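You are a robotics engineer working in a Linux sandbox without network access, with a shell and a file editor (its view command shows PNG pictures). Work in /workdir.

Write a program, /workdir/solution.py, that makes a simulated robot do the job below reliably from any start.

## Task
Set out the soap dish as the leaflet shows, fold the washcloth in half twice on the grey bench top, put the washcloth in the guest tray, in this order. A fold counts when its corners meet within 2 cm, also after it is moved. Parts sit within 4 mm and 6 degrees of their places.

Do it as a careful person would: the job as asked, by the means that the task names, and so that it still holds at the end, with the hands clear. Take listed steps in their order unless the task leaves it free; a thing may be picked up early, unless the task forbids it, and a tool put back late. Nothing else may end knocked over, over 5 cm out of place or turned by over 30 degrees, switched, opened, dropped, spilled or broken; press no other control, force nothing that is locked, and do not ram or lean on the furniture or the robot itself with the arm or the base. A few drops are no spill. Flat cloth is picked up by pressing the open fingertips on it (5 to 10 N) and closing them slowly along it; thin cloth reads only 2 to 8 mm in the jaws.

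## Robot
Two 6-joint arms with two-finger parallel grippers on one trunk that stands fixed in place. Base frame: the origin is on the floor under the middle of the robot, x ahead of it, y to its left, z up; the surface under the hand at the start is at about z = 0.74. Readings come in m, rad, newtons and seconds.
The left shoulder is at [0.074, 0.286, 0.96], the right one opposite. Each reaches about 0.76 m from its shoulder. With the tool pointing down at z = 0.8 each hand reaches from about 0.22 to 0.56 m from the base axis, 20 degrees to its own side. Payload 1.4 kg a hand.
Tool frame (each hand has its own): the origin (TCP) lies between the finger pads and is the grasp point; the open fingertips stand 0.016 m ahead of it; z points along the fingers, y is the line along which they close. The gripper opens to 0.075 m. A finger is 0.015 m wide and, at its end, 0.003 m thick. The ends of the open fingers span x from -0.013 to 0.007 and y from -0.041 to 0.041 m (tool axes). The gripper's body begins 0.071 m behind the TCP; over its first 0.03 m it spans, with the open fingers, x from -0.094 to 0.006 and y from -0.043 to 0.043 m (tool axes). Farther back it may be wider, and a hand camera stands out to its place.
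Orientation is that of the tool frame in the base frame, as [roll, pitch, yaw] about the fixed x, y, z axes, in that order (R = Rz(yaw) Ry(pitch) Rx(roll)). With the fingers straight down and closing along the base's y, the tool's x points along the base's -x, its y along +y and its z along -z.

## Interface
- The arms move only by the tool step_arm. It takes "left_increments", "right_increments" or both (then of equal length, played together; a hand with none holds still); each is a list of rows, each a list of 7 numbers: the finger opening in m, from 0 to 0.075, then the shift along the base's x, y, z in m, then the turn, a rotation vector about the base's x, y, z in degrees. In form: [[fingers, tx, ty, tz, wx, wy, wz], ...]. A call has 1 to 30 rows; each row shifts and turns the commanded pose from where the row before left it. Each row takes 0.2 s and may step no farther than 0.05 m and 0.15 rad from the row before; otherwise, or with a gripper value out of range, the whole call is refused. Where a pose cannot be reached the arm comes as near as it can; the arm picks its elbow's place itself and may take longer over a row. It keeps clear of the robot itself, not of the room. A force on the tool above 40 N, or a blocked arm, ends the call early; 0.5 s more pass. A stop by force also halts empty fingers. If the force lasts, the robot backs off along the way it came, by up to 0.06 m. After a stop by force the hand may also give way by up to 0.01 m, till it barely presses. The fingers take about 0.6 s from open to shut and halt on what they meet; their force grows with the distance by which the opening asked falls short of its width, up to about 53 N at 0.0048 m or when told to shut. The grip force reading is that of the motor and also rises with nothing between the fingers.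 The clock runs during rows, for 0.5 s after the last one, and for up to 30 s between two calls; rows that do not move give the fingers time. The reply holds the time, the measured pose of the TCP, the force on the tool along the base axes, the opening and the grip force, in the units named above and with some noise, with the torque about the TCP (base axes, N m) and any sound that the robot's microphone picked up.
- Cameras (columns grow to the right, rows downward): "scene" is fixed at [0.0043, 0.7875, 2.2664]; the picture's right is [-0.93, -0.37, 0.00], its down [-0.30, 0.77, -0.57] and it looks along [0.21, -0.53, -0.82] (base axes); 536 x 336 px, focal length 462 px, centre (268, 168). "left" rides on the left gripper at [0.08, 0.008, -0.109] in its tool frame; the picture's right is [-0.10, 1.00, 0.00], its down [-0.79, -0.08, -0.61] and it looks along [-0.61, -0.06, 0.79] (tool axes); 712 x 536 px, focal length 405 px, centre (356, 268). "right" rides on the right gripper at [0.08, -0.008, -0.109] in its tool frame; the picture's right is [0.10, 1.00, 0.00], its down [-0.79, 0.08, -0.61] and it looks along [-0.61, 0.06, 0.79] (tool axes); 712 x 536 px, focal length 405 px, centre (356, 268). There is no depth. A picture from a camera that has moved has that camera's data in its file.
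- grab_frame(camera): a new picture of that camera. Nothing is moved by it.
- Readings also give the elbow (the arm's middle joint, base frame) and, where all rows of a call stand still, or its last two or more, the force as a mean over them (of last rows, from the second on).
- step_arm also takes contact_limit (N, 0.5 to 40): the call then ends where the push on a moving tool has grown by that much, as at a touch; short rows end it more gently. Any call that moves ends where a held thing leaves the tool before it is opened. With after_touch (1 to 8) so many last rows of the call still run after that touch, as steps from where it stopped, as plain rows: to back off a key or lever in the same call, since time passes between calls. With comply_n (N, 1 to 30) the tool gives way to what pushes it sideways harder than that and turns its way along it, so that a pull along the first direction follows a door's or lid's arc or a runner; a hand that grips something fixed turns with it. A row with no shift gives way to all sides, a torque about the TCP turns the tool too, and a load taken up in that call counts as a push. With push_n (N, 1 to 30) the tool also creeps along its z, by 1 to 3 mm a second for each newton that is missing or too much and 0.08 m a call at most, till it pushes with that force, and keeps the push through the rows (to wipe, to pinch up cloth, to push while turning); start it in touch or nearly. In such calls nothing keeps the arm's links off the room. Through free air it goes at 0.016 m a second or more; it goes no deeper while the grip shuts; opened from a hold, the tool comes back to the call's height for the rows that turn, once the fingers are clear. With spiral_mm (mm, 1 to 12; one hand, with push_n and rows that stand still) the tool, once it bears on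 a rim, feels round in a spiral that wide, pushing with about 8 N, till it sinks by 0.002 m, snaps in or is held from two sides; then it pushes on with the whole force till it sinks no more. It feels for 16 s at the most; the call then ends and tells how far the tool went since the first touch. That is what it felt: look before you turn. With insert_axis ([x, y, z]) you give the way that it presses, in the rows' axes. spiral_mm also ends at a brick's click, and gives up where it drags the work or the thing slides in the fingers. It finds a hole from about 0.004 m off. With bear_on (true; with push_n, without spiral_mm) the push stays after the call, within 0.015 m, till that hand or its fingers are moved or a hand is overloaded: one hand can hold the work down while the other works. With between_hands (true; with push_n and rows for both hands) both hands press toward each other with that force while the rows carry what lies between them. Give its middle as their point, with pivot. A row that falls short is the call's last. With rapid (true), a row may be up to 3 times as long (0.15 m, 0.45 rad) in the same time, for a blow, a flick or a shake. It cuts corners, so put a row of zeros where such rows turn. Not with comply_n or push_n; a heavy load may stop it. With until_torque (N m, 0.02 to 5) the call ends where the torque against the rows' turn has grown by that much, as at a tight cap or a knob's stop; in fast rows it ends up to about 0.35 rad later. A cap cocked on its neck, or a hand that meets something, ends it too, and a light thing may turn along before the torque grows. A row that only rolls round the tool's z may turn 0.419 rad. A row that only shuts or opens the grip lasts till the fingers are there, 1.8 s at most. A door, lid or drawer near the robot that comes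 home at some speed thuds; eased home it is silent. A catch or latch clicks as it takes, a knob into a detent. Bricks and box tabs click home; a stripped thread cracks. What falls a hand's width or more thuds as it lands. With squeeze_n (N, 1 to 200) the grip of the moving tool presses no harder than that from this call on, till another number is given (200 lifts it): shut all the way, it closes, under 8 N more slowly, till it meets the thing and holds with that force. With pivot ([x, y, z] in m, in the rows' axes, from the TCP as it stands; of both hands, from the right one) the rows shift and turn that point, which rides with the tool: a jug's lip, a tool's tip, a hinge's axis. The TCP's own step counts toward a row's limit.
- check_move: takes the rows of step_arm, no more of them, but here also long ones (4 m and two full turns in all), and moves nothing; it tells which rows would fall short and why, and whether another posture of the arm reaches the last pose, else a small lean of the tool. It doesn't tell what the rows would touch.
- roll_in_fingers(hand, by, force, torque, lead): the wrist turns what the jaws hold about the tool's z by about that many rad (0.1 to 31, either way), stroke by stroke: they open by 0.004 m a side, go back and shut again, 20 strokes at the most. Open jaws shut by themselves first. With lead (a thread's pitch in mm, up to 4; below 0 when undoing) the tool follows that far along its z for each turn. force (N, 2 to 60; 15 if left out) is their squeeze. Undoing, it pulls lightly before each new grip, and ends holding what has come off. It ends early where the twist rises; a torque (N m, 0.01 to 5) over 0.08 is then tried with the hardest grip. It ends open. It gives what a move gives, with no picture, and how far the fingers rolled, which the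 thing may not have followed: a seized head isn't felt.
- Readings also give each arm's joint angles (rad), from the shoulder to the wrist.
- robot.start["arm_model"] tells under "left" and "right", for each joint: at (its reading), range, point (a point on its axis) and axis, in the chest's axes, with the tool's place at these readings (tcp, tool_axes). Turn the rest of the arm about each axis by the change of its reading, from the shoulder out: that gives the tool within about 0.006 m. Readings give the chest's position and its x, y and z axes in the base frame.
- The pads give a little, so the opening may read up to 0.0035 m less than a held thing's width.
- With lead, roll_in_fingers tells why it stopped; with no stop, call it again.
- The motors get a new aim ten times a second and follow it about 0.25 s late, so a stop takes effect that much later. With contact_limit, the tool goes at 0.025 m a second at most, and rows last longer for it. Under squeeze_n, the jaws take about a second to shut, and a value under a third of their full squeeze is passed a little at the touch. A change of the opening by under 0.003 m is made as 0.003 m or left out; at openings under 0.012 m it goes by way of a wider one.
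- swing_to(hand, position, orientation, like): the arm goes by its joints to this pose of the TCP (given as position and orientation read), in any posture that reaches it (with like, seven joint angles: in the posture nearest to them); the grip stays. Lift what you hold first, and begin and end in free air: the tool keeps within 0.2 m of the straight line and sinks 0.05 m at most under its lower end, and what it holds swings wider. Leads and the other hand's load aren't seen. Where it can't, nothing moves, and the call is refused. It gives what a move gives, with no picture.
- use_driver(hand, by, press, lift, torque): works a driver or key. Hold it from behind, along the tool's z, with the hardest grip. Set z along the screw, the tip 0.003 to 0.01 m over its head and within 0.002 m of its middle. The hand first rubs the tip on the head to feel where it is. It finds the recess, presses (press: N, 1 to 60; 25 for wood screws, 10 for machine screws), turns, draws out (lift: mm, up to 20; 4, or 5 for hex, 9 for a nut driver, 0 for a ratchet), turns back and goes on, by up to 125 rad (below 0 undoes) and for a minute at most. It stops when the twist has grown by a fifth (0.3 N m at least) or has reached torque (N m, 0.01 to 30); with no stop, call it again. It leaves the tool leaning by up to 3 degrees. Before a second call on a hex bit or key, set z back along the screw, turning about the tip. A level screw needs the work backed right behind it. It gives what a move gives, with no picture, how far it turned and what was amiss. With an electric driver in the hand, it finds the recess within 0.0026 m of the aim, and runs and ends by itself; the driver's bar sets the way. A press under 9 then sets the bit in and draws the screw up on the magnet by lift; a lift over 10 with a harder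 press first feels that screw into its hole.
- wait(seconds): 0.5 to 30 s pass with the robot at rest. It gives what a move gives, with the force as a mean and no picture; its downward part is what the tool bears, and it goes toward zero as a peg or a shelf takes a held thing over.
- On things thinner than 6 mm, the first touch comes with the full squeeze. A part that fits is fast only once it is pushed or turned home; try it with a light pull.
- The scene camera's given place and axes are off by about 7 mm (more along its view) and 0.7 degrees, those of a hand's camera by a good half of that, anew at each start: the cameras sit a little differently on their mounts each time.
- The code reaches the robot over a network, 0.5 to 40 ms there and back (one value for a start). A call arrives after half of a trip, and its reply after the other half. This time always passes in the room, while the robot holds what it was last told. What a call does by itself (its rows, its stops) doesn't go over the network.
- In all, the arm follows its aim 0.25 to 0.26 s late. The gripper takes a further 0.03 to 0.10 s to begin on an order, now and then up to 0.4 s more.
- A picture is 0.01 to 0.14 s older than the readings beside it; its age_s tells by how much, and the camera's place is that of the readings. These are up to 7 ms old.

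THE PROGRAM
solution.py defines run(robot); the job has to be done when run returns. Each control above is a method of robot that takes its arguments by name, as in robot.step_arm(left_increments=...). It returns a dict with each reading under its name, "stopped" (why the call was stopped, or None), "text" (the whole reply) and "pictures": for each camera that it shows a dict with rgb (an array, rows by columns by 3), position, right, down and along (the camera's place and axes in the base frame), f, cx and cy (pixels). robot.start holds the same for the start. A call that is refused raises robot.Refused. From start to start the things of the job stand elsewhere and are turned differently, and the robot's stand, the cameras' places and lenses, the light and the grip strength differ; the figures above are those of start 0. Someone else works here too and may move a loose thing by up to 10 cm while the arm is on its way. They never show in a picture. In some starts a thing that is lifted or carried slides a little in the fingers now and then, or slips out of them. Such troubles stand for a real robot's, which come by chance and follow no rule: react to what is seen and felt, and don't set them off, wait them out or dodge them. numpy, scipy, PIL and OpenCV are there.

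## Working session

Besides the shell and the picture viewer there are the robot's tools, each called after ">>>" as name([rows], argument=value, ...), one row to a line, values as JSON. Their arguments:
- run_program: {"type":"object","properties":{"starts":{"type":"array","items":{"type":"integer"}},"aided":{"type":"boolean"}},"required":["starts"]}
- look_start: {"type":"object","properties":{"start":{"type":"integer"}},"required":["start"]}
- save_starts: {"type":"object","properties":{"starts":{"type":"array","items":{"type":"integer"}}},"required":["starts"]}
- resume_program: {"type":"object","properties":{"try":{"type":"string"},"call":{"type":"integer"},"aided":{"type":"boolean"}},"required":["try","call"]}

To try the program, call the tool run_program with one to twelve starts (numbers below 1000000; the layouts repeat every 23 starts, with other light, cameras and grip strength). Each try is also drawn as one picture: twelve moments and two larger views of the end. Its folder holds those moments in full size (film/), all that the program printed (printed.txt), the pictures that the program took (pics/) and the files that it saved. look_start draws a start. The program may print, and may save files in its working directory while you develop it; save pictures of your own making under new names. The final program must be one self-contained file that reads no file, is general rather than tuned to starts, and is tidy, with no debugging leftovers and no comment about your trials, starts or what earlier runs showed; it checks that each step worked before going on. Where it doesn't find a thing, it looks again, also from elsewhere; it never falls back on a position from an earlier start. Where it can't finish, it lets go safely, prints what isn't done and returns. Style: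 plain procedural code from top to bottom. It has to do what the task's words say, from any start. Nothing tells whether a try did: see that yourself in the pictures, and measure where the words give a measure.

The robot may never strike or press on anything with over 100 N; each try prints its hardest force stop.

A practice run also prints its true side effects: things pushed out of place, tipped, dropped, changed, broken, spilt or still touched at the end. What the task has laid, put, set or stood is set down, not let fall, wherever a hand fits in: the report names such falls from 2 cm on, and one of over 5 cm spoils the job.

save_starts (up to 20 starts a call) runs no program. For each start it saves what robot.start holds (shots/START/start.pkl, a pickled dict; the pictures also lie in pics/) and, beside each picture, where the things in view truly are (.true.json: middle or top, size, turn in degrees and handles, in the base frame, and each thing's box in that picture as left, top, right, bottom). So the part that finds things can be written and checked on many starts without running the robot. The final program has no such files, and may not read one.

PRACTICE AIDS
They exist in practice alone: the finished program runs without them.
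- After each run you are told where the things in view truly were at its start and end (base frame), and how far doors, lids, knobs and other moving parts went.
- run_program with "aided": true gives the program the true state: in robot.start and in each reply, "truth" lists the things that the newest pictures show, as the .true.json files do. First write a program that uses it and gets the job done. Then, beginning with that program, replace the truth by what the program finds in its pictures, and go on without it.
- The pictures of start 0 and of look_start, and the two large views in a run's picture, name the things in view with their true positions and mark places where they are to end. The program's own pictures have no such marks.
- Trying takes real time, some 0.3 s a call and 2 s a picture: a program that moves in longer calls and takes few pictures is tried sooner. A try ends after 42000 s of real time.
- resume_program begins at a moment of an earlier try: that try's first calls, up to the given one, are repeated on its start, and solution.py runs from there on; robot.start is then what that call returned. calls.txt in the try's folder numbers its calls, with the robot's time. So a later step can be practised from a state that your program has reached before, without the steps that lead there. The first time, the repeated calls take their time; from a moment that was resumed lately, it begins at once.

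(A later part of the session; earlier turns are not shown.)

```bash
cd /workdir; cat src/30_survey.py; cat dev/hooks.py; cat dev/e16.py; cat dev/fake.py
```

```text
# ------------------------------------------------------------------ looking round

def bearing(hand, point):
    away = point - ARM[hand]["point"][0]
    return np.arctan2(away[1], away[0])


def view_pose(hand, target, distance, axes, above):
    """The pose from which the camera sees the target at this angle above its axis."""
    place, camera_axes = ARM[hand]["camera"]
    return target - axes @ (distance * camera_axes @ [0, -np.sin(above), np.cos(above)] + place), axes


def go_look(hand, target, distance, swing=0.0, lean=-15 * DEG, side=0.0, above=6 * DEG, floor=0.85):
    """Takes a picture of the target from the free pose in reach that is most like the one asked."""
    park(OTHER[hand])
    costs, poses = [], []
    for farther in (0, -0.03, 0.04, 0.08, 0.13, 0.2, 0.3):
        for share in (1, 0.75, 0.5, 0.25, 0):
            for more in np.arange(-20, 56, 5) * DEG:
                axes = tool_axes(bearing(hand, target) + swing * share, lean + more, side * share)
                pose = view_pose(hand, target, distance + farther, axes, above)
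                if pose[0][2] >= floor and 0.16 < pose[0][0] < 0.57 and -27 * DEG < lean + more < 35 * DEG:
                    costs.append((farther / 0.06) ** 2 + ((1 - share) / 0.4) ** 2 + (more / (15 * DEG)) ** 2)
                    poses.append(pose)
    if not poses:
        return None
    costs = np.where(joints_for(hand, poses)[1] > 0.03, costs, np.inf)
    if np.isinf(costs.min()):
        return None
    travel(hand, poses[costs.argmin()], 0.86)
    return still_look(hand)


def still_look(hand):
    """A picture from the hand's camera once the arm has come to rest."""
    for _ in range(3):
        before = hand_pose(hand)
        set_grip(hand, ARM[hand]["grip"], 1)
        if miss(hand, before) < 0.0005:
            break
    return look(hand)


def nearest_hand(point):
    return min(HANDS, key=lambda hand: np.linalg.norm((point - ARM[hand]["point"][0])[:2]))


def turned_like(pose, model):
    """The pose or its half turn, whichever is more like the model."""
    return pose if pose[1][:, 0] @ model[1][:, 0] > 0 else compose(pose, flat_pose(0, 0, 0, np.pi))


def measure(view, name, guess, radius=0.05):
    """Measures a thing that stands upright within radius of the guess; None if it doesn't show there."""
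    if view is None:
        return None
    sure = is_calibrated(view["camera"])
    spread = np.r_[0.01, 0.01, 0.004, DEG, DEG, 5 * DEG] * (1 if sure else [2, 2, 4, 4, 4, 1])
    starts = [guess] + [turned_like(pose, guess) for pose in candidates([view], name, 2, guess[0], radius, guess[0][2])]
    if name == "tray" and name not in THINGS:
        starts += [compose(pose, flat_pose(0, 0, 0, np.pi)) for pose in starts]
    search = 0.02 if name == "tray" and not sure else 0.007
    others = {other: pose for other, pose in THINGS.items() if other not in (name, "tray")
              and np.linalg.norm(pose[0] - guess[0]) > 0.04}
    return best_fit(view, name, starts, spread, search, others, least_share(name, guess[0]), 150 if name == "tray" else 30)


def sight(hand, name, guess, distance, *angles, **options):
    """Goes to look at a thing on the bench, and notes it if it is there."""
    view = go_look(hand, guess[0] + 0.01 * UP, distance, *angles, **options)
    found = measure(view, name, guess, 0.07)
    if found:
        note_sight(view, name, found)
    return found and view


def overview(hand, shift=0.0):
    """Pictures of this hand's half of the work place."""
    side = 1 if hand == "left" else -1
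    views = [go_look(hand, np.array([x, side * y, BENCH_Z]), distance, swing * side + shift, lean, above=14 * DEG, floor=0.89)
             for x, y, distance, swing, lean in ((0.27, 0.15, 0.33, -0.3, -0.4), (0.50, 0.26, 0.43, 0.0, 0.0),
                                                 (0.55, 0.0, 0.45, 0.2, 0.1))]
    return [view for view in views if view]


def confirm(name, guess):
    """Whether the thing stands on the bench top at the guess, in two pictures from different sides."""
    if name != "tray" and on_wood(guess[0]):
        return False
    hand = "right" if name == "tray" else nearest_hand(guess[0])
    distance, floor = (0.32, 0.85) if name == "tray" else (0.23, 0.82)
    known = THINGS.pop(name, None), MARKS.pop(name, None), len(SIGHTS)
    if known[1] and apart(known[0], guess) < 0.01:
        THINGS[name], MARKS[name] = known[:2]
    if sight(hand, name, guess, distance, -20 * DEG, floor=floor):
        mark = MARKS[name]
        for swing in (40 * DEG, -55 * DEG):
            if sight(hand, name, THINGS[name], distance, swing, floor=floor) and MARKS[name] is mark:
                return True
    del SIGHTS[known[2]:]
    THINGS.pop(name, None)
    MARKS.pop(name, None)
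    return False


def find(name, views=()):
    """Looks for a thing on the bench: where it was, in these views, then in new ones from elsewhere."""
    if name in THINGS and confirm(name, levelled(THINGS[name], BENCH_Z)):
        return True
    for shift in (None, 0.0, 0.6, -0.6):
        if shift is not None:
            views = overview("left", shift) + overview("right", shift) + [look("scene")]
        for guess in candidates(views, name, 4) if views else []:
            if confirm(name, guess):
                return True
    return False


def bench_edge(views, axis, inner, outer, across):
    """The first long straight edge of the grey top on the way from inner to outer along this axis."""
    along = np.arange(inner, outer, np.sign(outer - inner) * CELL)
    grid = np.stack(np.meshgrid(along, np.arange(*across, CELL), indexing="ij"), -1)[..., ::1 - 2 * axis]
    total, weight = 0.0, 15.0
    for view in views:
        light, shown = from_above(view, view["log"], BENCH_Z, grid)
        grey = from_above(view, colourful(view), BENCH_Z, grid)[0] < 0.12
        shown = (shown[4:] > 0) & (shown[:-4] > 0) & grey[:-4]
        step = np.clip((light[4:] - light[:-4]) / 0.2, -1, 1) * shown[..., None]
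        total, weight = total + abs(step.sum(1)).max(1), weight + shown.sum(1)
    score = ndimage.gaussian_filter1d(total / weight, 1.5)
    peaks = (score == ndimage.maximum_filter1d(score, 15)) & (score > 0.65 * score.max())
    dbg("edge", axis, along[2:-2][peaks], score[peaks], score[:max(1, peaks.argmax() - 8)].max())
    return along[2 + peaks.argmax()]


def beside(name):
    """For each cell of the grid, about how far it lies outside a thing."""
    position, axes = THINGS[name]
    return (abs((GRID - position[:2]) @ axes[:2, :2]) - SHAPES[name]["size"][:2] / 2).max(2)


def map_bench(views):
    """Notes the bench top's edges, and the cells on which something coloured other than the known things lies."""
    total, weight = 0.0, 0.01
    for view in views:
        colour, shown = from_above(refresh(view), colourful(view), BENCH_Z + 0.005)
        total, weight = total + shown * (colour > 0.15), weight + shown
    BENCH["taken"] = (total / weight > 0.6) & (np.min([beside(name) for name in THINGS], axis=0) > 0.015)
    BENCH["front"] = bench_edge(views, 0, 0.38, 0.12, (-0.45, 0.2))
    BENCH["left"] = bench_edge(views, 1, 0.15, 0.55, (BENCH["front"] + 0.02, 0.75))


def survey():
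    """Calibrates the cameras and arms on the tray and the parts, and finds the bench top's edges."""
    views = {hand: overview(hand) for hand in HANDS}
    park("right")
    scene = look("scene")
    for hand in HANDS:
        calibrate_camera(hand, views[hand])
    if not find("tray", [refresh(view) for view in views["left"] + views["right"]] + [scene]):
        return False
    for hand, stands in (("right", ((0.30, 45, 10, 12), (0.26, 0, 10, -15), (0.28, -50, 0, 0), (0.33, -40, -25, 12))),
                         ("left", ((0.42, 0, -20, 0), (0.36, 25, -10, 12), (0.34, -35, -10, -12), (0.28, -10, 0, 0)))):
        for distance, *angles in stands:
            view = sight(hand, "tray", THINGS["tray"], distance, *np.array(angles) * DEG, floor=0.88 if hand == "left" else 0.85)
            views[hand] += [view] if view else []
    for hand in HANDS:
        calibrate_camera(hand, views[hand])
    calibrate()
    views = views["left"] + views["right"]
    map_bench(views)
    for name in PARTS:
        if not find(name, [refresh(view) for view in views] + [scene]):
            return False
    for hand in HANDS:
        for name in PARTS:
            if hand != nearest_hand(THINGS[name][0]):
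                sight(hand, name, THINGS[name], 0.25, floor=0.85)
    map_bench(views)
    return True
# ---------------- dev hooks (never in the final file)
import pickle, os, time, json, traceback
np.set_printoptions(precision=4, suppress=True, linewidth=220)
_LOG = open('dbg.txt', 'w')
_FLOG = open('force.txt', 'w')
_T0 = time.process_time()
def dbg(*a):
    n = ROBOT['link'].n if ROBOT else 0
    print(f'[{n}]', *[(f'{x:.4f}' if isinstance(x, (float, np.floating)) else x) for x in a], file=_LOG, flush=True)
def ps(p): return f'({p[0][0]:.4f} {p[0][1]:.4f} {p[0][2]:.4f} | {yaw_of(p[1])/DEG:.1f})'
class Proxy:
    def __init__(s, robot, n=0):
        s.r = robot; s.start = robot.start; s.Refused = robot.Refused; s.n = n; s.truth = {}; s.note(robot.start)
    def note(s, r):
        for t in r.get('truth') or []:
            s.truth[t['name'] + ('' if 'centre' in t else ' top')] = t
    def __getattr__(s, name):
        f = getattr(s.r, name)
        def g(**k):
            r = f(**k); s.n += 1; s.note(r)
            if name != 'grab_frame' and 'left_contact_force' in r:
                print(s.n, round(r['time_s'], 1), *[(h[0], np.round(r[h + '_contact_force']).tolist(), np.round(np.array(r[h + '_joint angles'])[JOINTS], 2).tolist(), r[h + '_grip_width']) for h in HANDS if h + '_increments' in k], file=_FLOG, flush=True)
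            if r.get('stopped') or 'out of reach' in r.get('text', ''):
                dbg('STOP', r.get('stopped'), [l[:300] for l in r['text'].split('\n') if not l.startswith(('left_', 'right_', 'chest', 'time_s', 'stopped'))])
            for line in r.get('text', '').split('\n'):
                if 'heard' in line.lower() or 'sound' in line.lower() or 'thud' in line.lower(): dbg('SOUND', line[:200])
            return r
        return g
_NAMES = {'tray': 'guest tray', 'dish': 'soap dish', 'rest': 'slatted soap rest', 'soap': 'soap bar'}
def true_pose(n):
    t = ROBOT['link'].truth.get(_NAMES[n])
    return t and flat_pose(*t['centre'][:2], t['foot_top_z'][0], t['yaw'] * DEG)
def true_lie(n):
    p, t = true_pose(n), true_pose('tray')
    if not p or not t: return ''
    tr = ROBOT['link'].truth[_NAMES[n]]; o = compose(inverse(seat_of(n, t)), p)
    return f"TRUE {(o[0] * 1000).round(1)} yaw {wrap(yaw_of(o[1]), np.pi) / DEG:.1f} tilt {tr['tilt']}"
def true_cloth():
    t = ROBOT['link'].truth.get('washcloth')
    return t and np.array(t['own_corners'])
_VIEWS = []
_look = look
def look(camera):
    v = _look(camera); L = ROBOT['link']
    _VIEWS.append({'n': L.n, 'camera': camera, 'q': v.get('q'), 'width': v.get('width'), 'f': v['f'], 'centre': v['centre'], 'pose': v['pose'],
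                   'truth': dict(L.truth), 'error': {h: ARM[h]['error'] for h in HANDS}, 'mount': {h: ARM[h]['camera'] for h in HANDS},
                   'qs': {h: ARM[h]['q'] for h in HANDS}, 'widths': {h: ARM[h]['width'] for h in HANDS},
                   'things': dict(THINGS), 'bench': dict(BENCH)})
    v['n'] = L.n
    pickle.dump((ARM, _VIEWS), open('views.pkl', 'wb'))
    return v
def checkpoint(name):
    L = ROBOT['link']
    set_grip('left', ARM['left']['grip'], 1)
    pickle.dump((ARM, THINGS, MARKS, SIGHTS, BENCH, L.n, L.truth), open(f'state_{name}.pkl', 'wb'))
    dbg('CHECKPOINT', name, 'call', L.n, 'cpu', time.process_time() - _T0)
def restore(robot, path):
    a, t, m, s, b, n, truth = pickle.load(open(path, 'rb'))
    ARM.update(a); THINGS.update(t); MARKS.update(m); SIGHTS.extend(s); BENCH.update(b)
    ROBOT['link'] = Proxy(robot, n); ROBOT['link'].truth = truth | ROBOT['link'].truth
    for h in HANDS: ARM[h]['range'][2, 0] = 0.55; ARM[h].setdefault('bias', np.zeros(6))
    take_reading(robot.start)
def resume_state(robot, pattern):
    import glob
    best = None
    for path in glob.glob('/workdir/runs/' + pattern):
        a = pickle.load(open(path, 'rb'))[0]; ARM.update(a)
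        d = sum(np.linalg.norm(chain(h, a[h]['q'])[0][0] - np.array(robot.start[h + '_position'])) for h in HANDS)
        if best is None or d < best[0]: best = d, path
    restore(robot, best[1]); dbg('restored', best)
    return int(best[1].split('_start')[1].split('/')[0])
def start_number(): return int(os.getcwd().split('_start')[-1])
def cloth_log(tag, cam='scene'):
    t = ROBOT['link'].truth.get('washcloth')
    if not t: return ''
    look(cam); t = ROBOT['link'].truth.get('washcloth')
    c = np.array(t['own_corners']); c[:, 2] -= BENCH_Z
    d = lambda i, j: int(round(np.linalg.norm(c[i] - c[j]) * 1000))
    dbg('CLOTH', tag, (c * 1000).round().astype(int).tolist(), 'd03', d(0, 3), 'd12', d(1, 2), 'd01', d(0, 1), 'd23', d(2, 3), 'd02', d(0, 2), 'd13', d(1, 3), 'open', t['lies_open'], 'top', round(t['top_z'] - BENCH_Z, 3),
        'w', [ARM[h]['width'] for h in HANDS], 't', ROBOT['reply']['time_s'])
    return ''
def pinch_log(poses):
    out = ''
    for h, p in poses.items():
        n = hand_pose(h); d = n[0] - p[0]; close = unit(p[1][:, 1] * [1, 1, 0])
        out += f"{h[0]}: along {d @ close * 1000:.1f} across {d @ np.cross(close, UP) * 1000:.1f} z {d[2] * 1000:.1f} tilt {(np.arcsin(n[1][2, 1]) - np.arcsin(p[1][2, 1])) / DEG:.2f} yaw {turn_of(n[1] @ p[1].T)[2] / DEG:.1f} w {ARM[h]['width'] * 1000:.1f} | "
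    return out
def bx(b): return b and f"{ps(b['pose'])} size {(b['size']*1000).round()} stray {b['stray']*1000:.0f} gaps {(b['gaps']*1000).round()} corners {(b['corners'][:, :2]*1000).round().astype(int).tolist()}"
_run = globals().get('run')
def run(robot):
    _run(Proxy(robot))
TRY = {}
def corner_log(tag):
    if not ROBOT['link'].truth.get('washcloth'): return ''
    look('scene'); c = true_cloth()
    if tag in ('quarter', 'start') or 'ORDER' not in TRY: TRY['ORDER'] = np.argsort(c[:, 2]); TRY['AX'] = np.eye(3)
    if tag in ('hanging', 'laid'): TRY['AX'] = yaw_matrix(yaw_of(hand_pose('right')[1]) + np.pi)
    c = c[TRY['ORDER']]; d = (c - c.mean(0)) * 1000 @ TRY['AX']
    xy = max(np.linalg.norm((a - b)[:2]) for a in d for b in d)
    dbg('CORNERS', f"{tag} x {d[:, 0].round().astype(int).tolist()} y {d[:, 1].round().astype(int).tolist()} z {((c[:, 2] - BENCH_Z) * 1000).round().astype(int).tolist()} xy {xy:.0f} top {(ROBOT['link'].truth['washcloth']['top_z'] - BENCH_Z) * 1000:.0f} w {ARM['left']['width']} {ARM['right']['width']}".replace(', ', ','))
    return ''
_WALL = time.time(); CAP = 105 * 60
class TimeUp(Exception): pass
_getattr = Proxy.__getattr__
def _capped(s, name):
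    if time.time() - _WALL > CAP: raise TimeUp()
    return _getattr(s, name)
Proxy.__getattr__ = _capped
COUNT = {}; LINE = []
_checkpoint = checkpoint
def checkpoint(name):
    COUNT[name] = COUNT.get(name, 0) + 1
    _checkpoint(f'{name}{COUNT[name] if COUNT[name] > 1 else ""}'); dbg('WALL', round((time.time() - _WALL) / 60), 'sim', ROBOT['reply']['time_s'])
    if name == 'parts': LINE.append(f"{ROBOT['link'].n} " + parts_report())
    if name in ('quarter', 'stowed'): corner_log(name)
    c = true_cloth()
    if c is None: return
    d = lambda i, j: np.linalg.norm((c[i] - c[j])[:2]) * 1000
    if name == 'flat': LINE.append(f"F{min(d(i, i - 1) for i in range(4)):.0f}")
    if name == 'half': LINE.append(f"H{min(max(d(0, 3), d(1, 2)), max(d(0, 1), d(2, 3))):.0f}")
    if name in ('quarter', 'stowed'): LINE.append(f"{name[0].upper()}{max(d(i, j) for i in range(4) for j in range(i)):.0f}")
def _count(name, mark):
    f = globals()[name]
    def g(*a, **k): LINE.append(mark); return f(*a, **k)
    globals()[name] = g
for _n, _m in (('spread', 's'), ('shake_out', 'k'), ('take_folded', 't'), ('lay_in_tray', 'l'), ('draw_in', 'd')): _count(_n, _m)
def parts_report():
    t = true_pose('tray'); out = ''
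    for n in PARTS:
        p = ROBOT['link'].truth.get(_NAMES[n])
        if p and t:
            o = compose(inverse(seat_of(n, t)), true_pose(n)); out += f"{n[0]}{(o[0]*1000).round().astype(int).tolist()}{round(wrap(yaw_of(o[1]), np.pi) / DEG)}/{p['tilt']} ".replace(', ', ',')
    return out
def run(robot):
    try: _run(Proxy(robot))
    except TimeUp: LINE.append('time up')
    except Exception: dbg(traceback.format_exc()); LINE.append('EXC')
    LINE.append(f'wall {(time.time() - _WALL) / 60:.0f}')
    dbg('SUMMARY', *LINE); print(*LINE)
# offline stand-in: exact kinematics, cloth drawn as a polygon that follows a script. usage: fake.py run variant
import sys, os, pickle, glob
os.makedirs('/tmp/fake_start0', exist_ok=True); os.chdir('/tmp/fake_start0')
exec(compile(open('/workdir/solution.py').read(), '/workdir/solution.py', 'exec'))
SHUT = [0.004]
class Fake:
    class Refused(Exception): pass
    def __init__(s, run):
        s.a, t, m, si, b, n, s.truth0 = pickle.load(open(f'/workdir/runs/{run}/state_parts.pkl', 'rb'))
        ARM.update(s.a); s.cmd = {h: chain(h, s.a[h]['q'])[0] for h in HANDS}; s.w = {h: 0.05 for h in HANDS}
        s.pics = pickle.load(open(f'/workdir/shots/{int(run.split("start")[1]) % 23}/start.pkl', 'rb'))['pictures']
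        s.t = 0; c = np.array(s.truth0['washcloth']['own_corners']); s.poly = np.array([c[2], c[1], c[1] + [0.02, 0.1, 0], c[3]]); s.start = s.reply(); s.low = 9
    def reply(s):
        r = {'stopped': None, 'text': '', 'time_s': s.t}
        for h in HANDS:
            r.update({h + '_position': s.cmd[h][0].tolist(), h + '_orientation': Rotation.from_matrix(s.cmd[h][1]).as_euler('xyz').tolist(), h + '_grip_width': s.w[h], h + '_contact_force': [0, 0, 0], h + '_joint angles': [0] * 7})
        r['truth'] = [dict(s.truth0['washcloth'], lies_open=1.0, own_corners=np.tile(s.poly[0], (4, 1)).tolist())]
        return r
    def step_arm(s, **k):
        for h in HANDS:
            rows = k.get(h + '_increments', [])
            assert len(rows) <= 30 and (h + '_increments' not in k or rows)
            for row in rows:
                assert 0 <= row[0] <= 0.075 and np.linalg.norm(row[1:4]) <= 0.05 and np.linalg.norm(row[4:]) * DEG <= 0.15, row
                s.cmd[h] = s.cmd[h][0] + row[1:4], turn(np.array(row[4:]) * DEG) @ s.cmd[h][1]; s.w[h] = max(row[0], SHUT[0])
        if 'left_increments' in k and 'right_increments' in k: assert len(k['left_increments']) == len(k['right_increments'])
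        s.t += 0.5 + 0.2 * max(len(k.get(h + '_increments', [])) for h in HANDS)
        return s.reply()
    def grab_frame(s, camera):
        p = dict(s.pics[camera]); im = np.full(p['rgb'].shape, 130, np.uint8)
        pose = compose(hand_pose(camera), ARM[camera]['camera']) if camera in HANDS else camera_pose(p)
        P = np.concatenate([np.linspace(a, b, 20) for a, b in zip(s.poly, np.roll(s.poly, 1, 0))]); P[:, 2] = 0.742
        u = project({'pose': pose, 'f': p['f'], 'centre': np.array([p['cx'], p['cy']]) - 0.5}, P)
        cv2.fillPoly(im, [np.clip(u, -5000, 5000).round().astype(np.int32)], (60, 130, 90)); p['rgb'] = im
        return s.reply() | {'pictures': {camera: p}}
F = Fake(sys.argv[1]); restore(F, f'/workdir/runs/{sys.argv[1]}/state_parts.pkl')
# no friction in the stand-in
FRICTION[:] = 0; STIFFNESS[:] = 1e5
for h in HANDS: ARM[h]['lead'][:] = 0
ASKEW.update({n: np.zeros(6) for n in PARTS})
def rect(c, sx, sy): return np.array([c + [a * sx / 2, b * sy / 2, 0] for a, b in ((-1, -1), (1, -1), (1, 1), (-1, 1))])
_drape = drape
def drape(ends, way, path):
    r = _drape(ends, way, path); length = 0.25 if path[0][1] > 0.2 else 0.13; c = np.mean([p[0] for p in ends.values()], 0) - way * length / 2
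    F.poly = rect(c, 0.275, 0.275) if length > 0.2 else rect(c, 0.139, 0.278)
    return r
_slide = slide
def slide(hand, grip, frame, goal, th):
    _slide(hand, grip, frame, goal, th); T = compose(goal, inverse(frame)); F.poly = T[0] + F.poly @ T[1].T
_fold_second = fold_second
def fold_second(box):
    r = _fold_second(box); F.poly = rect(F.poly.mean(0) - 0.068 * Y, 0.143, 0.139); return r
_lay = lay_in_tray
def lay_in_tray():
    _lay(); F.poly = well_middle() - OFF * X + rect(0 * X, 0.142, 0.139) @ THINGS['tray'][1].T
OFF = 0.0
_pc = pinch_corner
def pinch_corner(hand, corner, way):
    r = _pc(hand, corner, way); dbg('  pinch_corner', hand, r, ps(hand_pose(hand))); return r
def find_tray_with(hand): pass
_reply = Fake.reply
def reply(s):
    r = _reply(s); a, b = np.array(r['left_position']), np.array(r['right_position'])
    if max(s.w.values()) <= 0.004 and min(a[2], b[2]) > 1.0 and 0.235 < a[1] - b[1] < 0.3 and abs(a[0] - b[0]) < 0.03 and a[0] < 0.42 and abs(a[2] - b[2]) < 0.02:
        d = (a[1] - b[1] - 0.235) / 2; r['left_position'][1] -= d; r['right_position'][1] += d
    return r
Fake.reply = reply
_glide = glide
def glide(stops, *a, **k):
    r = _glide(stops, *a, **k)
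    for h, p in stops[-1].items():
        e = np.linalg.norm(hand_pose(h)[0] - p[0]); t = np.linalg.norm(turn_of(hand_pose(h)[1] @ p[1].T)) / DEG
        if e > 0.003 or t > 5: dbg('  GLIDE', h, ps(p), 'short', round(e * 1000), 'tip', round(t))
    return r
_step = Fake.step_arm
def step_arm(s, **k):
    r = _step(s, **k)
    for h in HANDS:
        c = s.cmd[h][0] + s.cmd[h][1] @ [0.08, 0, -0.109]
        if c[0] < 0.195 and c[2] < 0.878: dbg('  STAND', h, c)
        q = model_joints(h, s.cmd[h][0][None], s.cmd[h][1][None])[0]; w = chain(h, q)[1][3]
        if w[0] < 0.185 and w[2] < 0.93: dbg('  WRIST', h, w)
    return r
Fake.step_arm = step_arm
def checkpoint(n): dbg('CHECKPOINT', n)
def cloth_log(*a): return ''
def corner_log(*a): return ""
exec(sys.argv[2]); print('time', F.t, 'calls', ROBOT['link'].n, 'cpu', time.process_time())
```

```bash
cd /workdir; cat dev/f3.py dev/f4.py dev/f5.py dev/pick.py; python3 dev/f3.py 041 2>&1 | head -50
```

```text
import re,glob,sys,pickle,numpy as np
L=pickle.load(open('/workdir/dev/layouts.pkl','rb'))
for d in sorted(glob.glob('/workdir/runs/032_start*'))+sorted(glob.glob('/workdir/runs/04[1-9]_start*')):
    t=open(d+'/dbg.txt').read().split('\n'); k=int(d.split('start')[1])%23
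    left=L[k]['grey bench top top']['top'][1]+0.75
    try: B=pickle.load(open(d+'/state_survey.pkl','rb'))[4]
    except: continue
    print(d[-11:], f"edge err {1000*(B['left']-left):.0f} front {1000*(B['front']-L[k]['grey bench top top']['top'][0]+0.34):.0f}", end=' ')
    for i,l in enumerate(t):
        if 'CLOTH gripped' in l:
            box=[x for x in t[:i] if 'box near' in x or 'BOX' in x][-1]
            bc=np.array(eval(re.search(r'corners (\[\[.*\]\])',box)[1])); g=np.array(eval(re.search(r'(\[\[.*\]\])',l)[1])); w=l.split(' w ')[1].split(',')[0][1:]
            dn=[x for x in t[i:] if 'CLOTH down' in x][:1]; q=[x for x in t[i:] if 'CLOTH look 2' in x][:1]; b2=[x for x in t[i:] if 'BOX 2' in x][:1]
            if not q: continue
            dn=np.array(eval(re.search(r'(\[\[.*\]\])',dn[0])[1])); q=np.array(eval(re.search(r'(\[\[.*\]\])',q[0])[1]))
            r=np.argsort(g[:,1]); lo=r[:2][np.argsort(g[r[:2],2])]; hi=r[2:][np.argsort(-g[r[2:],2])]; o=[*lo,*hi]
            print(f"| eR {bc[1,1]-g[lo,1].min():3d} eL {bc[2,1]-g[hi[0],1]:3d} over {g[hi[0],1]-1000*left:.0f} z {g[hi,2]} w {w} | down y {dn[o,1]-g[lo[0],1]} z {dn[hi,2]} | q y {q[o,1]-g[lo[0],1]} x {q[o,0]-q[o[0],0]} {re.search(r'size (.*) stray',b2[0])[1] if 'size' in b2[0] else ''} {re.search(r'stray (.*) corners',b2[0])[1] if 'size' in b2[0] else ''}", end='\n'+' '*30)
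    print()
from lib import *
import re
def load_views(run, ns):
    d=f'/workdir/runs/{run}'
    arm,vs=pickle.load(open(d+'/views.pkl','rb'))
    ARM.clear();ARM.update(arm)
    files=[f for f in sorted(glob.glob(d+'/pics/*.png'),key=lambda f:int(os.path.basename(f).split('_')[0])) if not os.path.basename(f).startswith('000')]
    out=[]
    for n in ns:
        i=max(i for i,v in enumerate(vs) if v['n']<=n and v['camera']=='left'); v=vs[i]
        rgb=cv2.imread(files[i])[...,::-1].copy()
        w=dict(v,rgb=rgb,log=np.log(cv2.GaussianBlur(rgb.astype(np.float32),(0,0),0.8)+6)); use(w); refresh(w); out.append(w)
    return out
if __name__=='__main__':
  ims=[];lab=[];rows=[]
  for d in sorted(glob.glob('/workdir/runs/032_start*'))+sorted(glob.glob('/workdir/runs/04[1-9]_start*')):
    t=open(d+'/dbg.txt').read().split('\n'); run=os.path.basename(d)
    for i,l in enumerate(t):
        if 'CLOTH gripped' in l:
            g=np.array(eval(re.search(r'(\[\[.*\]\])',l)[1])); n0=int(l[1:].split(']')[0])
            dn=[x for x in t[i:] if 'CLOTH down' in x][:1]; q=[x for x in t[i:] if 'CLOTH look 2' in x][:1]
            if not q: continue
            n=int(dn[0][1:].split(']')[0])
            dn=np.array(eval(re.search(r'(\[\[.*\]\])',dn[0])[1])); q=np.array(eval(re.search(r'(\[\[.*\]\])',q[0])[1]))
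            r=np.argsort(g[:,1]); lo=r[:2][np.argsort(g[r[:2],2])]; hi=r[2:][np.argsort(-g[r[2:],2])]; o=[*lo,*hi]
            vg,v=load_views(run,[n0,n]); tip=v['hand'][0]
            ol=cloth_outline([v],tip+0.06*Y,0.003,0.15)
            P=ol['points'][ol['sure']]-tip[:2]
            prof=[P[(abs(P[:,0]-x)<0.004)][:,1].min(initial=1)*1000 for x in (-0.075,-0.06,-0.045,-0.03,-0.015)]
            y=q[o,1]; off=(y[2]+y[3]-y[0]-y[1])/2
            print(run,'edge-tip',np.round(prof).astype(int),'true bottom-tip',np.round(dn[o[:2],1]-tip[1]*1000),'true top-tip',np.round(dn[o[2:],1]-tip[1]*1000),'grip depth',np.round(g[o[2:],1]-vg['hand'][0][1]*1000),'tipz',round((tip[2]-BENCH_Z)*1000),'off',off)
            im=v['rgb'][...,::-1].copy()
            for u in project(v,np.c_[ol['points'],np.full(len(ol['points']),0.743)][ol['sure']]): cv2.circle(im,(int(u[0]),int(u[1])),1,(0,0,255),-1)
            ims.append(im);lab.append(f'{run} {off}')
  mont(ims,6,0.37,lab,'/workdir/view/m.png')
from f4 import *
for d in sorted(glob.glob('/workdir/runs/032_start*'))+sorted(glob.glob('/workdir/runs/04[1-9]_start*')):
    t=open(d+'/dbg.txt').read().split('\n'); run=os.path.basename(d); k=int(run.split('start')[1])%23
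    left=[x for x in layout(k)[1] if x['name']=='grey bench top'][0]['top'][1]+0.75
    ns=[int(l[1:].split(']')[0]) for l in t if 'overhang' in l]
    for n in ns[:4]:
        v,=load_views(run,[n]); c=np.array(v['truth']['washcloth']['own_corners'])
        ol=cloth_outline([v],c.mean(0),0.006); b=box_of(ol); far=b['corners'][2,0]
        _d=dbg; dbg=lambda *a:None
        import lib; lib.dbg=dbg
        e=lib.bench_edge([v],1,BENCH['left']-0.035,BENCH['left']+0.035,(far+0.015,far+0.1))
        end=b['corners'][[2,3],1].mean()
        print(run,n,f"true over {1000*(np.sort(c[:,1])[2:].mean()-left):.0f} survey {1000*(end-BENCH['left']):.0f} same view {1000*(end-e):.0f}  edge err {1000*(e-left):.0f} survey edge err {1000*(BENCH['left']-left):.0f}")
from lib import *
# usage: pick.py cols scale run:n run:n ...   (n = call number, nearest at or before)
ims=[];lab=[]
for a in sys.argv[3:]:
    run,n=a.split(':'); d=f'/workdir/runs/{run}'
    vs=pickle.load(open(d+'/views.pkl','rb'))[1]
    files=[f for f in sorted(glob.glob(d+'/pics/*.png'),key=lambda f:int(os.path.basename(f).split('_')[0])) if not os.path.basename(f).startswith('000')]
    for m in n.split(','):
        i=max(i for i,v in enumerate(vs) if v['n']<=int(m))
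        ims.append(np.clip(cv2.imread(files[i])*1.2,0,255).astype(np.uint8));lab.append(f"{run} {vs[i]['n']} {vs[i]['camera']}")
mont(ims,int(sys.argv[1]),float(sys.argv[2]),lab,'/workdir/view/m.png')
032_start46 edge err 4 front -1 | eR  -4 eL  10 over 15 z [18 13] w 0.0044 | down y [-20 -20  -5  -3] z [38 38] | q y [-27 -26 -29 -21] x [0 3 5 1] [145. 139.] 5 gaps [1. 2. 7. 5.]
                              
032_start47 edge err 8 front -9 | eR   1 eL  10 over 16 z [19  6] w 0.0062 | down y [-15  -8   1   9] z [48 47] | q y [-18 -12 -20  -7] x [0 6 5 9] [149. 137.] 6 gaps [2. 8. 6. 5.]
                              
032_start48 edge err -2 front -5 | eR -12 eL   6 over 15 z [18 13] w 0.0046 | down y [-10 -10  -2   0] z [37 37] | q y [-14 -14 -22 -12] x [  0  -2 -18 -21] [139. 137.] 3 gaps [4. 3. 2. 4.]
                              
032_start50 edge err 6 front -21 | eR  -4 eL  11 over 16 z [20 16] w 0.0046 | down y [-31 -34 -18 -18] z [31 34] | q y [-35 -39 -34 -26] x [ 0  9 14 10] [144. 141.] 7 gaps [2. 9. 5. 2.]
                              
032_start52 edge err 0 front -3 | eR  -8 eL   1 over 21 z [18 11] w 0.0047 | down y [-20 -18 -11  -6] z [39 37] | q y [-22 -21 -25 -15] x [0 2 2 1] [144. 138.] 3 gaps [5. 5. 4. 3.]
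                              | eR  -2 eL   6 over 16 z [19 12] w 0.0045 | down y [-19 -14  -3   1] z [39 38] | q y [-19 -14 -21  -9] x [0 9 8 3] [143. 139.] 5 gaps [2. 6. 5. 6.]
                              
032_start55 edge err 2 front -19 
032_start58 edge err 8 front 15 | eR  -2 eL  12 over 15 z [17 13] w 0.0045 | down y [-11 -14 -16 -13] z [31 32] | q y [-19 -22 -34 -26] x [ 0  0  4 -2] [145. 136.] 4 gaps [5. 3. 2. 3.]
                              
032_start59 edge err 10 front -17 
032_start61 edge err 8 front -11 | eR   1 eL  15 over 15 z [18 13] w 0.0044 | down y [-10  -8   6  10] z [45 42] | q y [-10  -8 -12  -1] x [ 0  1  1 -3] [146. 138.] 7 gaps [ 1.  1. 10.  3.]
                              
032_start63 edge err 4 front -19 | eR   4 eL  13 over 15 z [21 10] w 0.0042 | down y [-12  -5   3   8] z [44 45] | q y [-20 -13 -24 -11] x [ 0  2 -4  4] [146. 139.] 6 gaps [1. 7. 6. 4.]
                              
032_start65 edge err 8 front -9 | eR   7 eL   8 over 22 z [20 11] w 0.0044 | down y [-8 -3 -6 -1] z [36 36] | q y [ -8  -3 -19  -7] x [ 0  5  3 12] [147. 134.] 10 gaps [ 1. 11.  3. 11.]
                              
032_start68 edge err 8 front -23 | eR  -5 eL   9 over 21 z [25 16] w 0.0047 | down y [-15 -12 -25 -19] z [36 36] | q y [-15 -12 -39 -27] x [ 0  2 -4  3] [145. 143.] 11 gaps [ 4. 14.  5.  9.]
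                              
041_start70 edge err 6 front -9 | eR  -3 eL   6 over 21 z [14 10] w 0.0045 | down y [-2 -7 -9  0] z [48 49] | q y [-12 -16 -32 -20] x [  0  -1  -7 -12] [140. 145.] 5 gaps [1. 3. 1. 7.]
                              
041_start72 edge err 0 front -9 | eR  -3 eL  -1 over 26 z [15  8] w 0.0057 | down y [-9 -7 -8  4] z [48 54] | q y [ -9  -7 -22  -8] x [ 0  5  0 -2] [142. 138.] 4 gaps [4. 5. 2. 4.]
                              
041_start74 edge err -2 front -17 | eR  -8 eL  -4 over 25 z [9 0] w 0.0088 | down y [-12 -17 -30 -19] z [31 37] | q y [237 218 244 243] x [  0   6 -26 -40] [156.  88.] 40 gaps [ 8. 12.  5. 12.]
                              
041_start76 edge err -4 front 21 | eR  -8 eL  -7 over 28 z [15  8] w 0.006 | down y [-10 -10 -13  -4] z [36 36] | q y [-16 -15 -25 -14] x [0 1 5 1] [147. 137.] 3 gaps [4. 4. 2. 4.]
                              
041_start77 edge err 10 front 17 | eR  -5 eL   1 over 34 z [ 10 -13] w 0.0064 | down y [-18 -19 -29  24] z [44 57] | q y [ -28  -34 -121 -110] x [  0  -2 -14  -8] [142. 180.] 5 gaps [1. 5. 7. 5.]
                              
041_start79 edge err -2 front -13 | eR  -9 eL  -2 over 25 z [14  8] w 0.0056 | down y [ -7  -6 -12  -5] z [41 40] | q y [-15 -15 -31 -20] x [0 3 2 4] [148. 138.] 8 gaps [1. 6. 3. 1.]
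                              
041_start80 edge err 2 front -17 | eR  -9 eL  13 over 13 z [9 4] w 0.007 | down y [ -9 -14   3  -3] z [30 50] | q y [339 303 320 294] x [   0  -12 -112  -78]  
                              
041_start83 edge err 6 front -13 | eR  -3 eL   3 over 29 z [ 13 -20] w 0.0059 | down y [ -8 -12 -23  27] z [50 49] | q y [341 322 332 359] x [  0  10  -4 -35]  
                              
041_start85 edge err -4 front -5 | eR -12 eL  -4 over 20 z [10  8] w 0.0044 | down y [-12 -20 -17  -9] z [28 41] | q y [-23 -31 -30 -27] x [  0  -5  -5 -10] [144. 138.] 5 gaps [4. 2. 8. 3.]
                              
041_start87 edge err 6 front -19 | eR   3 eL   7 over 23 z [8 2] w 0.0041 | down y [-8 -9 -5 11] z [34 47] | q y [-15 -16 -18  -7] x [ 0  1 -5 -9] [140. 138.] 4 gaps [5. 1. 4. 3.]
                              
041_start89 edge err 6 front 15 | eR  -4 eL   6 over 22 z [14 -8] w 0.0056 | down y [ -4 -11 -18   6] z [47 47] | q y [ -8 -15 -41 -41] x [  0  -7 -10 -12] [142. 148.] 4 gaps [3. 7. 4. 2.]
                              
Traceback (most recent call last):
  File "/workdir/dev/f3.py", line 5, in <module>
    left=L[k]['grey bench top top']['top'][1]+0.75
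         ~~~~^^^^^^^^^^^^^^^^^^^^^^
KeyError: 'grey bench top top'
```

```bash
cd /workdir; for s in 70 72 76 79 85 87 89; do echo == $s; grep -E "CORNERS|on bench|under|layers|STOP|ways|laid|BOX tray" runs/041_start$s/dbg.txt | tail -22 | cut -c1-230; done
```

```text
== 70
[107] set on bench 0.0009
[125] STOP stopped in row 4 (right hand): the held thing left the tool; the commanded pose is now the measured one ["right joints allow a turn about the tool's z of: [0.698, -3.491]"]
[219] set on bench 0.0062
[281] set on bench -0.0024
[418] STOP stopped in row 3 (left hand): the held thing left the tool; the commanded pose is now the measured one ["left joints allow a turn about the tool's z of: [0.873, -1.745]"]
[546] CORNERS quarter x [5,4,-2,-7] y [8,4,-12,0] z [3,9,17,26] xy 21 top 31 w 0.0 0.0
[566] on bench l: along -0.1 across 1.1 z 5.2 tilt 1.24 yaw 0.1 w 60.2 | 
[568] under l: along 0.3 across -0.2 z 6.8 tilt 0.11 yaw 0.2 w 60.2 |  
[571] CORNERS left shut x [5,4,-1,-8] y [8,4,-12,0] z [3,9,17,26] xy 21 top 39 w 0.008 0.0
[571] layers left 0.0080  
[581] CORNERS propped x [6,5,-3,-8] y [6,2,-12,3] z [3,9,17,25] xy 20 top 101 w 0.008 0.0698
[588] CORNERS right shut x [3,6,-2,-7] y [2,-1,-8,7] z [15,23,39,37] xy 16 top 39 w 0.008 0.0086
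[588] layers right 0.0086  
[595] CORNERS hanging x [2,7,-2,-7] y [-11,-2,3,11] z [212,221,235,223] xy 24 top 235 w 0.04 0.0086
[595] ways [68, 6, 19, 21] tray yaw 90
[600] CORNERS laid x [1,5,1,-7] y [-6,-3,-1,11] z [28,42,56,49] xy 19 top 56 w 0.04 0.0083
[600] laid r: along 1.4 across 0.6 z 1.7 tilt -0.14 yaw -0.4 w 8.3 |   
[609] BOX tray (0.5525 -0.3541 0.7400 | 1.7) size [147. 138.] stray 9 gaps [ 4.  6.  5. 10.] corners [[479, -425], [632, -421], [620, -285], [479, -285]] well [ 0.5511 -0.3608  0.745 ] -0.0155 
[611] CORNERS stowed x [2,6,-3,-6] y [1,-3,-8,10] z [8,14,25,32] xy 18 top 35 w 0.04 0.0
== 72
[103] set on bench 0.0057
[185] set on bench -0.0012
[275] set on bench 0.0034
[469] CORNERS quarter x [-1,4,-1,-3] y [3,5,-10,4] z [3,8,15,29] xy 16 top 33 w 0.0 0.0
[488] on bench l: along -0.9 across -1.4 z -1.5 tilt -0.25 yaw 0.2 w 59.5 | 
[490] under l: along 1.4 across 1.1 z 1.1 tilt 0.37 yaw -0.1 w 59.6 |  
[493] CORNERS left shut x [-1,5,-1,-4] y [2,4,-11,4] z [3,8,15,29] xy 16 top 40 w 0.0088 0.0
[493] layers left 0.0088  
[502] CORNERS propped x [-2,3,0,-2] y [1,3,-10,7] z [3,7,17,25] xy 17 top 101 w 0.0088 0.0699
[509] CORNERS right shut x [-8,7,2,-1] y [5,-1,-9,4] z [20,27,40,35] xy 17 top 40 w 0.0088 0.0085
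[509] layers right 0.0085  
[516] CORNERS hanging x [-6,7,1,-1] y [-3,-2,-1,6] z [213,225,237,226] xy 13 top 237 w 0.0398 0.0084
[516] ways [0, 0, 5, 86] tray yaw -164
[521] CORNERS laid x [-10,5,4,1] y [-1,-3,-3,7] z [32,43,56,44] xy 15 top 56 w 0.0398 0.0084
[521] laid r: along -1.6 across -0.8 z 0.7 tilt -0.78 yaw -1.0 w 8.4 |   
[530] BOX tray (0.4442 -0.2875 0.7400 | 17.5) size [134. 127.] stray 13 gaps [ 2.  9. 10.  9.] corners [[394, -360], [534, -336], [483, -200], [367, -254]] well [ 0.4498 -0.2925  0.745 ] -0.0139 
[532] CORNERS stowed x [-2,0,1,1] y [-5,-6,-4,15] z [8,13,26,35] xy 21 top 45 w 0.0398 0.0
== 76
[130] STOP stopped in row 5 (right hand): the held thing left the tool; the commanded pose is now the measured one ["right joints allow a turn about the tool's z of: [2.793, -1.396]"]
[255] set on bench -0.0007
[500] CORNERS quarter x [-2,-1,3,-1] y [2,3,-7,4] z [3,9,17,24] xy 12 top 33 w 0.0 0.0
[523] on bench l: along -2.7 across -5.5 z -1.5 tilt -0.46 yaw 0.2 w 59.3 | 
[524] STOP stopped in row 4 (left hand): the force on the tool passed its limit at 40 N (the readings are from after the stop); the commanded pose is now the measured one ["left joints allow a turn about the tool's z of: [0.524, -
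[525] under l: along -9.0 across -0.3 z 0.4 tilt 0.12 yaw -0.4 w 59.5 |  
[528] CORNERS left shut x [-2,-1,3,-1] y [2,2,-8,4] z [3,9,17,24] xy 12 top 35 w 0.007 0.0
[528] layers left 0.0070  
[538] CORNERS propped x [-1,0,2,0] y [0,1,-8,6] z [3,9,16,22] xy 14 top 94 w 0.007 0.0701
[545] CORNERS right shut x [-6,1,5,1] y [-1,0,-5,7] z [3,15,27,26] xy 13 top 34 w 0.0067 0.0067
[545] layers right 0.0067  
[552] CORNERS hanging x [32,-9,-9,-13] y [-44,10,13,21] z [5,201,213,206] xy 78 top 213 w 0.0398 0.0065
[552] ways [59, 0, 0, 6] tray yaw 84
[556] CORNERS laid x [34,-12,-8,-13] y [121,-45,-42,-34] z [20,23,36,31] xy 172 top 45 w 0.0398 0.0065
[556] laid r: along -0.7 across 1.2 z 4.0 tilt -0.40 yaw -0.0 w 6.5 |   
[566] BOX tray (0.4381 -0.1917 0.7400 | -18.7) size [133. 184.] stray 21 gaps [17. 13. 11. 17.] corners [[346, -248], [455, -304], [550, -111], [401, -104]] well [ 0.4411 -0.2332  0.745 ] 0.0466 
[581] BOX tray (0.4277 -0.2302 0.7400 | -17.4) size [152. 221.] stray 18 gaps [73.  3. 25. 15.] corners [[281, -315], [457, -332], [550, -135], [423, -139]] well [ 0.4411 -0.2332  0.745 ] 0.0208 
[596] BOX tray (0.4278 -0.2301 0.7400 | -17.6) size [152. 218.] stray 17 gaps [75.  4. 23. 13.] corners [[279, -312], [460, -333], [548, -135], [425, -141]] well [ 0.4411 -0.2332  0.745 ] 0.0184 
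[598] CORNERS stowed x [33,-12,-9,-12] y [129,-46,-50,-34] z [16,8,15,28] xy 184 top 48 w 0.0398 0.0
[612] STOP stopped in row 4 (right hand): the held thing left the tool; the commanded pose is now the measured one ["right joints allow a turn about the tool's z of: [0.175, -3.84]", 'stops so far: 1, the hardest at 40 N']
[615] STOP stopped in row 4 (right hand): the held thing left the tool; the commanded pose is now the measured one ["right joints allow a turn about the tool's z of: [0.175, -3.84]", 'stops so far: 1, the hardest at 40 N']
[631] STOP stopped in row 4 (right hand): the held thing left the tool; the commanded pose is now the measured one ["right joints allow a turn about the tool's z of: [0.349, -3.84]", 'stops so far: 1, the hardest at 40 N']
== 79
[103] set on bench 0.0016
[216] set on bench 0.0013
[290] set on bench -0.0016
[409] STOP stopped in row 9 (left hand): the held thing left the tool; the commanded pose is now the measured one ["left joints allow a turn about the tool's z of: [0.698, -3.491]", "right joints allow a turn about the tool's z of
[477] CORNERS quarter x [-2,1,0,2] y [5,5,-11,0] z [3,9,17,23] xy 16 top 33 w 0.0 0.0
[497] on bench l: along 0.1 across 0.4 z 2.6 tilt 0.08 yaw -0.1 w 60.1 | 
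[499] under l: along 0.4 across 0.9 z 4.4 tilt 0.16 yaw 0.2 w 60.1 |  
[502] CORNERS left shut x [-2,0,0,2] y [4,5,-10,1] z [3,9,18,23] xy 16 top 38 w 0.0073 0.0
[502] layers left 0.0073  
[508] CORNERS propped x [-2,1,1,-1] y [3,4,-11,3] z [3,8,17,22] xy 15 top 98 w 0.0073 0.07
[515] CORNERS right shut x [-3,2,2,0] y [1,1,-8,6] z [18,24,37,36] xy 14 top 39 w 0.0073 0.0083
[515] layers right 0.0083  
[522] CORNERS hanging x [-2,3,1,-2] y [-5,-2,-2,9] z [209,215,228,221] xy 14 top 228 w 0.0403 0.0083
[522] ways [67, 4, 13, 21] tray yaw 74
[527] CORNERS laid x [-5,0,7,-2] y [-5,-5,-1,11] z [26,31,45,44] xy 16 top 51 w 0.0403 0.0083
[527] laid r: along 0.4 across 1.0 z 0.5 tilt -0.75 yaw -0.6 w 8.3 |   
[536] BOX tray (0.5669 -0.3363 0.7400 | -16.0) size [147. 137.] stray 7 gaps [1. 7. 8. 7.] corners [[476, -381], [621, -424], [653, -290], [517, -250]] well [ 0.5544 -0.3497  0.745 ] -0.0104 
[538] CORNERS stowed x [-3,0,1,2] y [-1,-4,-7,11] z [8,14,23,30] xy 18 top 35 w 0.0403 0.0
== 85
[406] STOP None ["right hand out of reach, approached as far as the arm can: row 1 (row 1: the arm would meet the robot's body; short by 0.033 m and 0.07 rad)", "right joints allow a turn about the tool's z of: [2.443, 0.0]", 'sto
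[407] STOP None ["right hand out of reach, approached as far as the arm can: row 1 (row 1: the arm would meet the robot's body; short by 0.03 m and 0.07 rad)", "right joints allow a turn about the tool's z of: [2.443, 0.0]", 'stop
[408] STOP None ["right hand out of reach, approached as far as the arm can: row 1 (row 1: the arm would meet the robot's body; short by 0.032 m and 0.07 rad)", "right joints allow a turn about the tool's z of: [2.443, 0.0]", 'sto
[409] STOP None ["right hand out of reach, approached as far as the arm can: row 1 (row 1: the arm would meet the robot's body; short by 0.036 m and 0.07 rad)", "right joints allow a turn about the tool's z of: [2.443, 0.0]", 'sto
[410] STOP None ["right hand out of reach, approached as far as the arm can: row 1 (row 1: the arm would meet the robot's body; short by 0.016 m and 0.017 rad)", "right joints allow a turn about the tool's z of: [2.443, 0.0]", 'st
[411] STOP None ["right hand out of reach, approached as far as the arm can: row 1 (row 1: the arm would meet the robot's body; short by 0.026 m and 0.052 rad)", "right joints allow a turn about the tool's z of: [2.443, 0.0]", 'st
[420] STOP None ["right hand out of reach, approached as far as the arm can: row 1 (row 1: the arm would meet the robot's body; short by 0.013 m and 0.035 rad)", "right joints allow a turn about the tool's z of: [0.349, 0.0]", 'st
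[533] CORNERS quarter x [5,0,0,-5] y [5,-3,-2,1] z [3,8,18,25] xy 11 top 29 w 0.0 0.0
[551] on bench l: along 0.2 across -0.6 z 1.5 tilt 0.12 yaw 0.4 w 60.3 | 
[553] under l: along -12.3 across 0.6 z 1.2 tilt -0.82 yaw -1.5 w 60.5 |  
[556] CORNERS left shut x [5,-1,0,-5] y [4,-4,-2,1] z [3,8,18,25] xy 10 top 43 w 0.0078 0.0
[556] layers left 0.0078  
[565] CORNERS propped x [14,-6,-2,-5] y [6,-4,-3,1] z [3,7,16,24] xy 22 top 103 w 0.0078 0.0702
[572] CORNERS right shut x [13,-10,0,-3] y [4,1,-3,-1] z [21,31,38,40] xy 23 top 42 w 0.0078 0.0085
[572] layers right 0.0085  
[579] CORNERS hanging x [16,-10,-1,-5] y [1,-2,-1,2] z [219,225,234,233] xy 26 top 234 w 0.0398 0.0085
[579] ways [0, 0, 2, 55] tray yaw 175
[583] CORNERS laid x [12,-10,1,-3] y [-2,-1,-1,4] z [39,51,59,57] xy 22 top 59 w 0.0398 0.0085
[583] laid r: along -4.4 across -4.4 z -0.2 tilt -1.86 yaw -0.1 w 8.5 |   
[592] BOX tray (0.3664 -0.1935 0.7400 | -8.2) size [145. 151.] stray 7 gaps [40.  8.  0.  5.] corners [[281, -260], [428, -276], [449, -129], [308, -109]] well [ 0.3896 -0.1751  0.745 ] 0.0010 
[594] CORNERS stowed x [12,-4,-5,-4] y [2,-12,-1,11] z [8,16,24,31] xy 23 top 36 w 0.0398 0.0
[651] STOP None ['right hand out of reach, approached as far as the arm can: row 1 (row 1: the arm would meet the other arm; short by 0.024 m and 0.052 rad)', "right joints allow a turn about the tool's z of: [1.222, 0.0]", 'stops
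== 87
[102] set on bench -0.0015
[204] set on bench -0.0028
[313] set on bench -0.0029
[439] STOP stopped in row 4 (right hand): the held thing left the tool; the commanded pose is now the measured one ["right joints allow a turn about the tool's z of: [0.524, -0.873]"]
[560] CORNERS quarter x [3,4,-2,-6] y [-1,-2,-4,7] z [3,9,19,26] xy 13 top 30 w 0.0 0.0
[583] on bench l: along -1.6 across -1.8 z 4.3 tilt 0.50 yaw -0.6 w 59.3 | 
[585] under l: along 0.4 across 0.6 z 6.1 tilt 0.31 yaw -0.1 w 59.6 |  
[588] CORNERS left shut x [4,5,-2,-7] y [-1,-2,-4,7] z [3,9,19,27] xy 15 top 39 w 0.0076 0.0
[588] layers left 0.0076  
[598] CORNERS propped x [2,4,-1,-5] y [-2,-3,-5,9] z [3,9,18,27] xy 15 top 100 w 0.0074 0.0699
[605] CORNERS right shut x [1,7,-2,-6] y [0,-2,-5,6] z [19,27,34,32] xy 15 top 37 w 0.0074 0.0087
[605] layers right 0.0087  
[612] CORNERS hanging x [2,8,-4,-5] y [-5,-2,0,8] z [212,221,229,219] xy 17 top 229 w 0.0405 0.0087
[612] ways [17, 7, 22, 39] tray yaw 148
[616] CORNERS laid x [0,8,-1,-7] y [-4,-3,-2,9] z [34,43,54,43] xy 19 top 54 w 0.0405 0.0087
[616] laid r: along -3.3 across -0.3 z 1.4 tilt -1.38 yaw -1.3 w 8.7 |   
[625] BOX tray (0.5434 -0.2653 0.7400 | -31.0) size [128. 141.] stray 15 gaps [ 9.  1.  6. 11.] corners [[462, -296], [552, -356], [644, -241], [515, -169]] well [ 0.5517 -0.2652  0.745 ] -0.0082 
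[627] CORNERS stowed x [-1,6,-1,-4] y [-4,-8,-3,15] z [8,14,23,31] xy 25 top 43 w 0.0405 0.0
== 89
[362] STOP stopped in row 4 (right hand): the force on the tool passed its limit at 40 N (the readings are from after the stop); the commanded pose is now the measured one ["right joints allow a turn about the tool's z of: [0.175,
[444] STOP None ["left hand out of reach, approached as far as the arm can: row 1 (row 1: the arm would meet the robot's body; short by 0.006 m and 0.017 rad)", "left joints allow a turn about the tool's z of: [1.396, 0.0]", "righ
[445] STOP None ["left hand out of reach, approached as far as the arm can: row 1 (row 1: the arm would meet the robot's body; short by 0.012 m and 0.017 rad)", "left joints allow a turn about the tool's z of: [1.396, 0.0]", "righ
[446] STOP None ["left hand out of reach, approached as far as the arm can: row 1 (row 1: the arm would meet the robot's body; short by 0.01 m and 0.0 rad)", "left joints allow a turn about the tool's z of: [1.396, 0.0]", "right j
[467] STOP stopped in row 5 (left hand): the held thing left the tool; the commanded pose is now the measured one ["left joints allow a turn about the tool's z of: [2.443, -1.745]", 'stops so far: 1, the hardest at 40 N']
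[480] STOP stopped in row 5 (left hand): the held thing left the tool; the commanded pose is now the measured one ["left joints allow a turn about the tool's z of: [2.443, -1.745]", 'stops so far: 1, the hardest at 40 N']
[489] STOP stopped in row 4 (left hand): the held thing left the tool; the commanded pose is now the measured one ["left joints allow a turn about the tool's z of: [1.745, -0.175]", 'stops so far: 1, the hardest at 40 N']
[543] STOP stopped in row 9 (left hand): the held thing left the tool; the commanded pose is now the measured one ["left joints allow a turn about the tool's z of: [0.873, -3.316]", "right joints allow a turn about the tool's z of
[606] CORNERS quarter x [7,0,-3,-5] y [18,11,-15,-15] z [3,8,9,16] xy 35 top 31 w 0.0 0.0
[624] on bench l: along -0.4 across 1.4 z 5.0 tilt 0.70 yaw -0.0 w 59.9 | 
[626] under l: along 1.2 across 0.4 z 7.9 tilt 0.55 yaw 0.4 w 59.9 |  
[629] CORNERS left shut x [8,0,-2,-4] y [18,11,-15,-14] z [3,8,9,16] xy 34 top 38 w 0.0076 0.0
[629] layers left 0.0076  
[638] CORNERS propped x [14,1,-7,-9] y [19,9,-15,-13] z [3,8,15,23] xy 40 top 100 w 0.0076 0.07
[645] CORNERS right shut x [12,-1,-3,-7] y [14,4,-10,-9] z [3,18,34,40] xy 30 top 40 w 0.0076 0.0084
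[645] layers right 0.0084  
[652] CORNERS hanging x [-9,6,3,-1] y [-18,6,4,8] z [180,210,233,235] xy 28 top 235 w 0.0398 0.0084
[652] ways [69, 2, 7, 14] tray yaw 98
[657] CORNERS laid x [6,-4,0,-2] y [1,3,-3,0] z [8,27,48,53] xy 10 top 54 w 0.0398 0.0084
[657] laid r: along 0.5 across -1.2 z -1.4 tilt -0.18 yaw -0.4 w 8.4 |   
[666] BOX tray (0.5009 -0.2519 0.7400 | 5.9) size [144. 142.] stray 8 gaps [9. 6. 0. 3.] corners [[430, -332], [590, -313], [556, -180], [428, -184]] well [ 0.5025 -0.2615  0.745 ] -0.0050 
[668] CORNERS stowed x [13,-4,-4,-5] y [13,4,-10,-7] z [8,13,16,27] xy 28 top 34 w 0.0398 0.0
```

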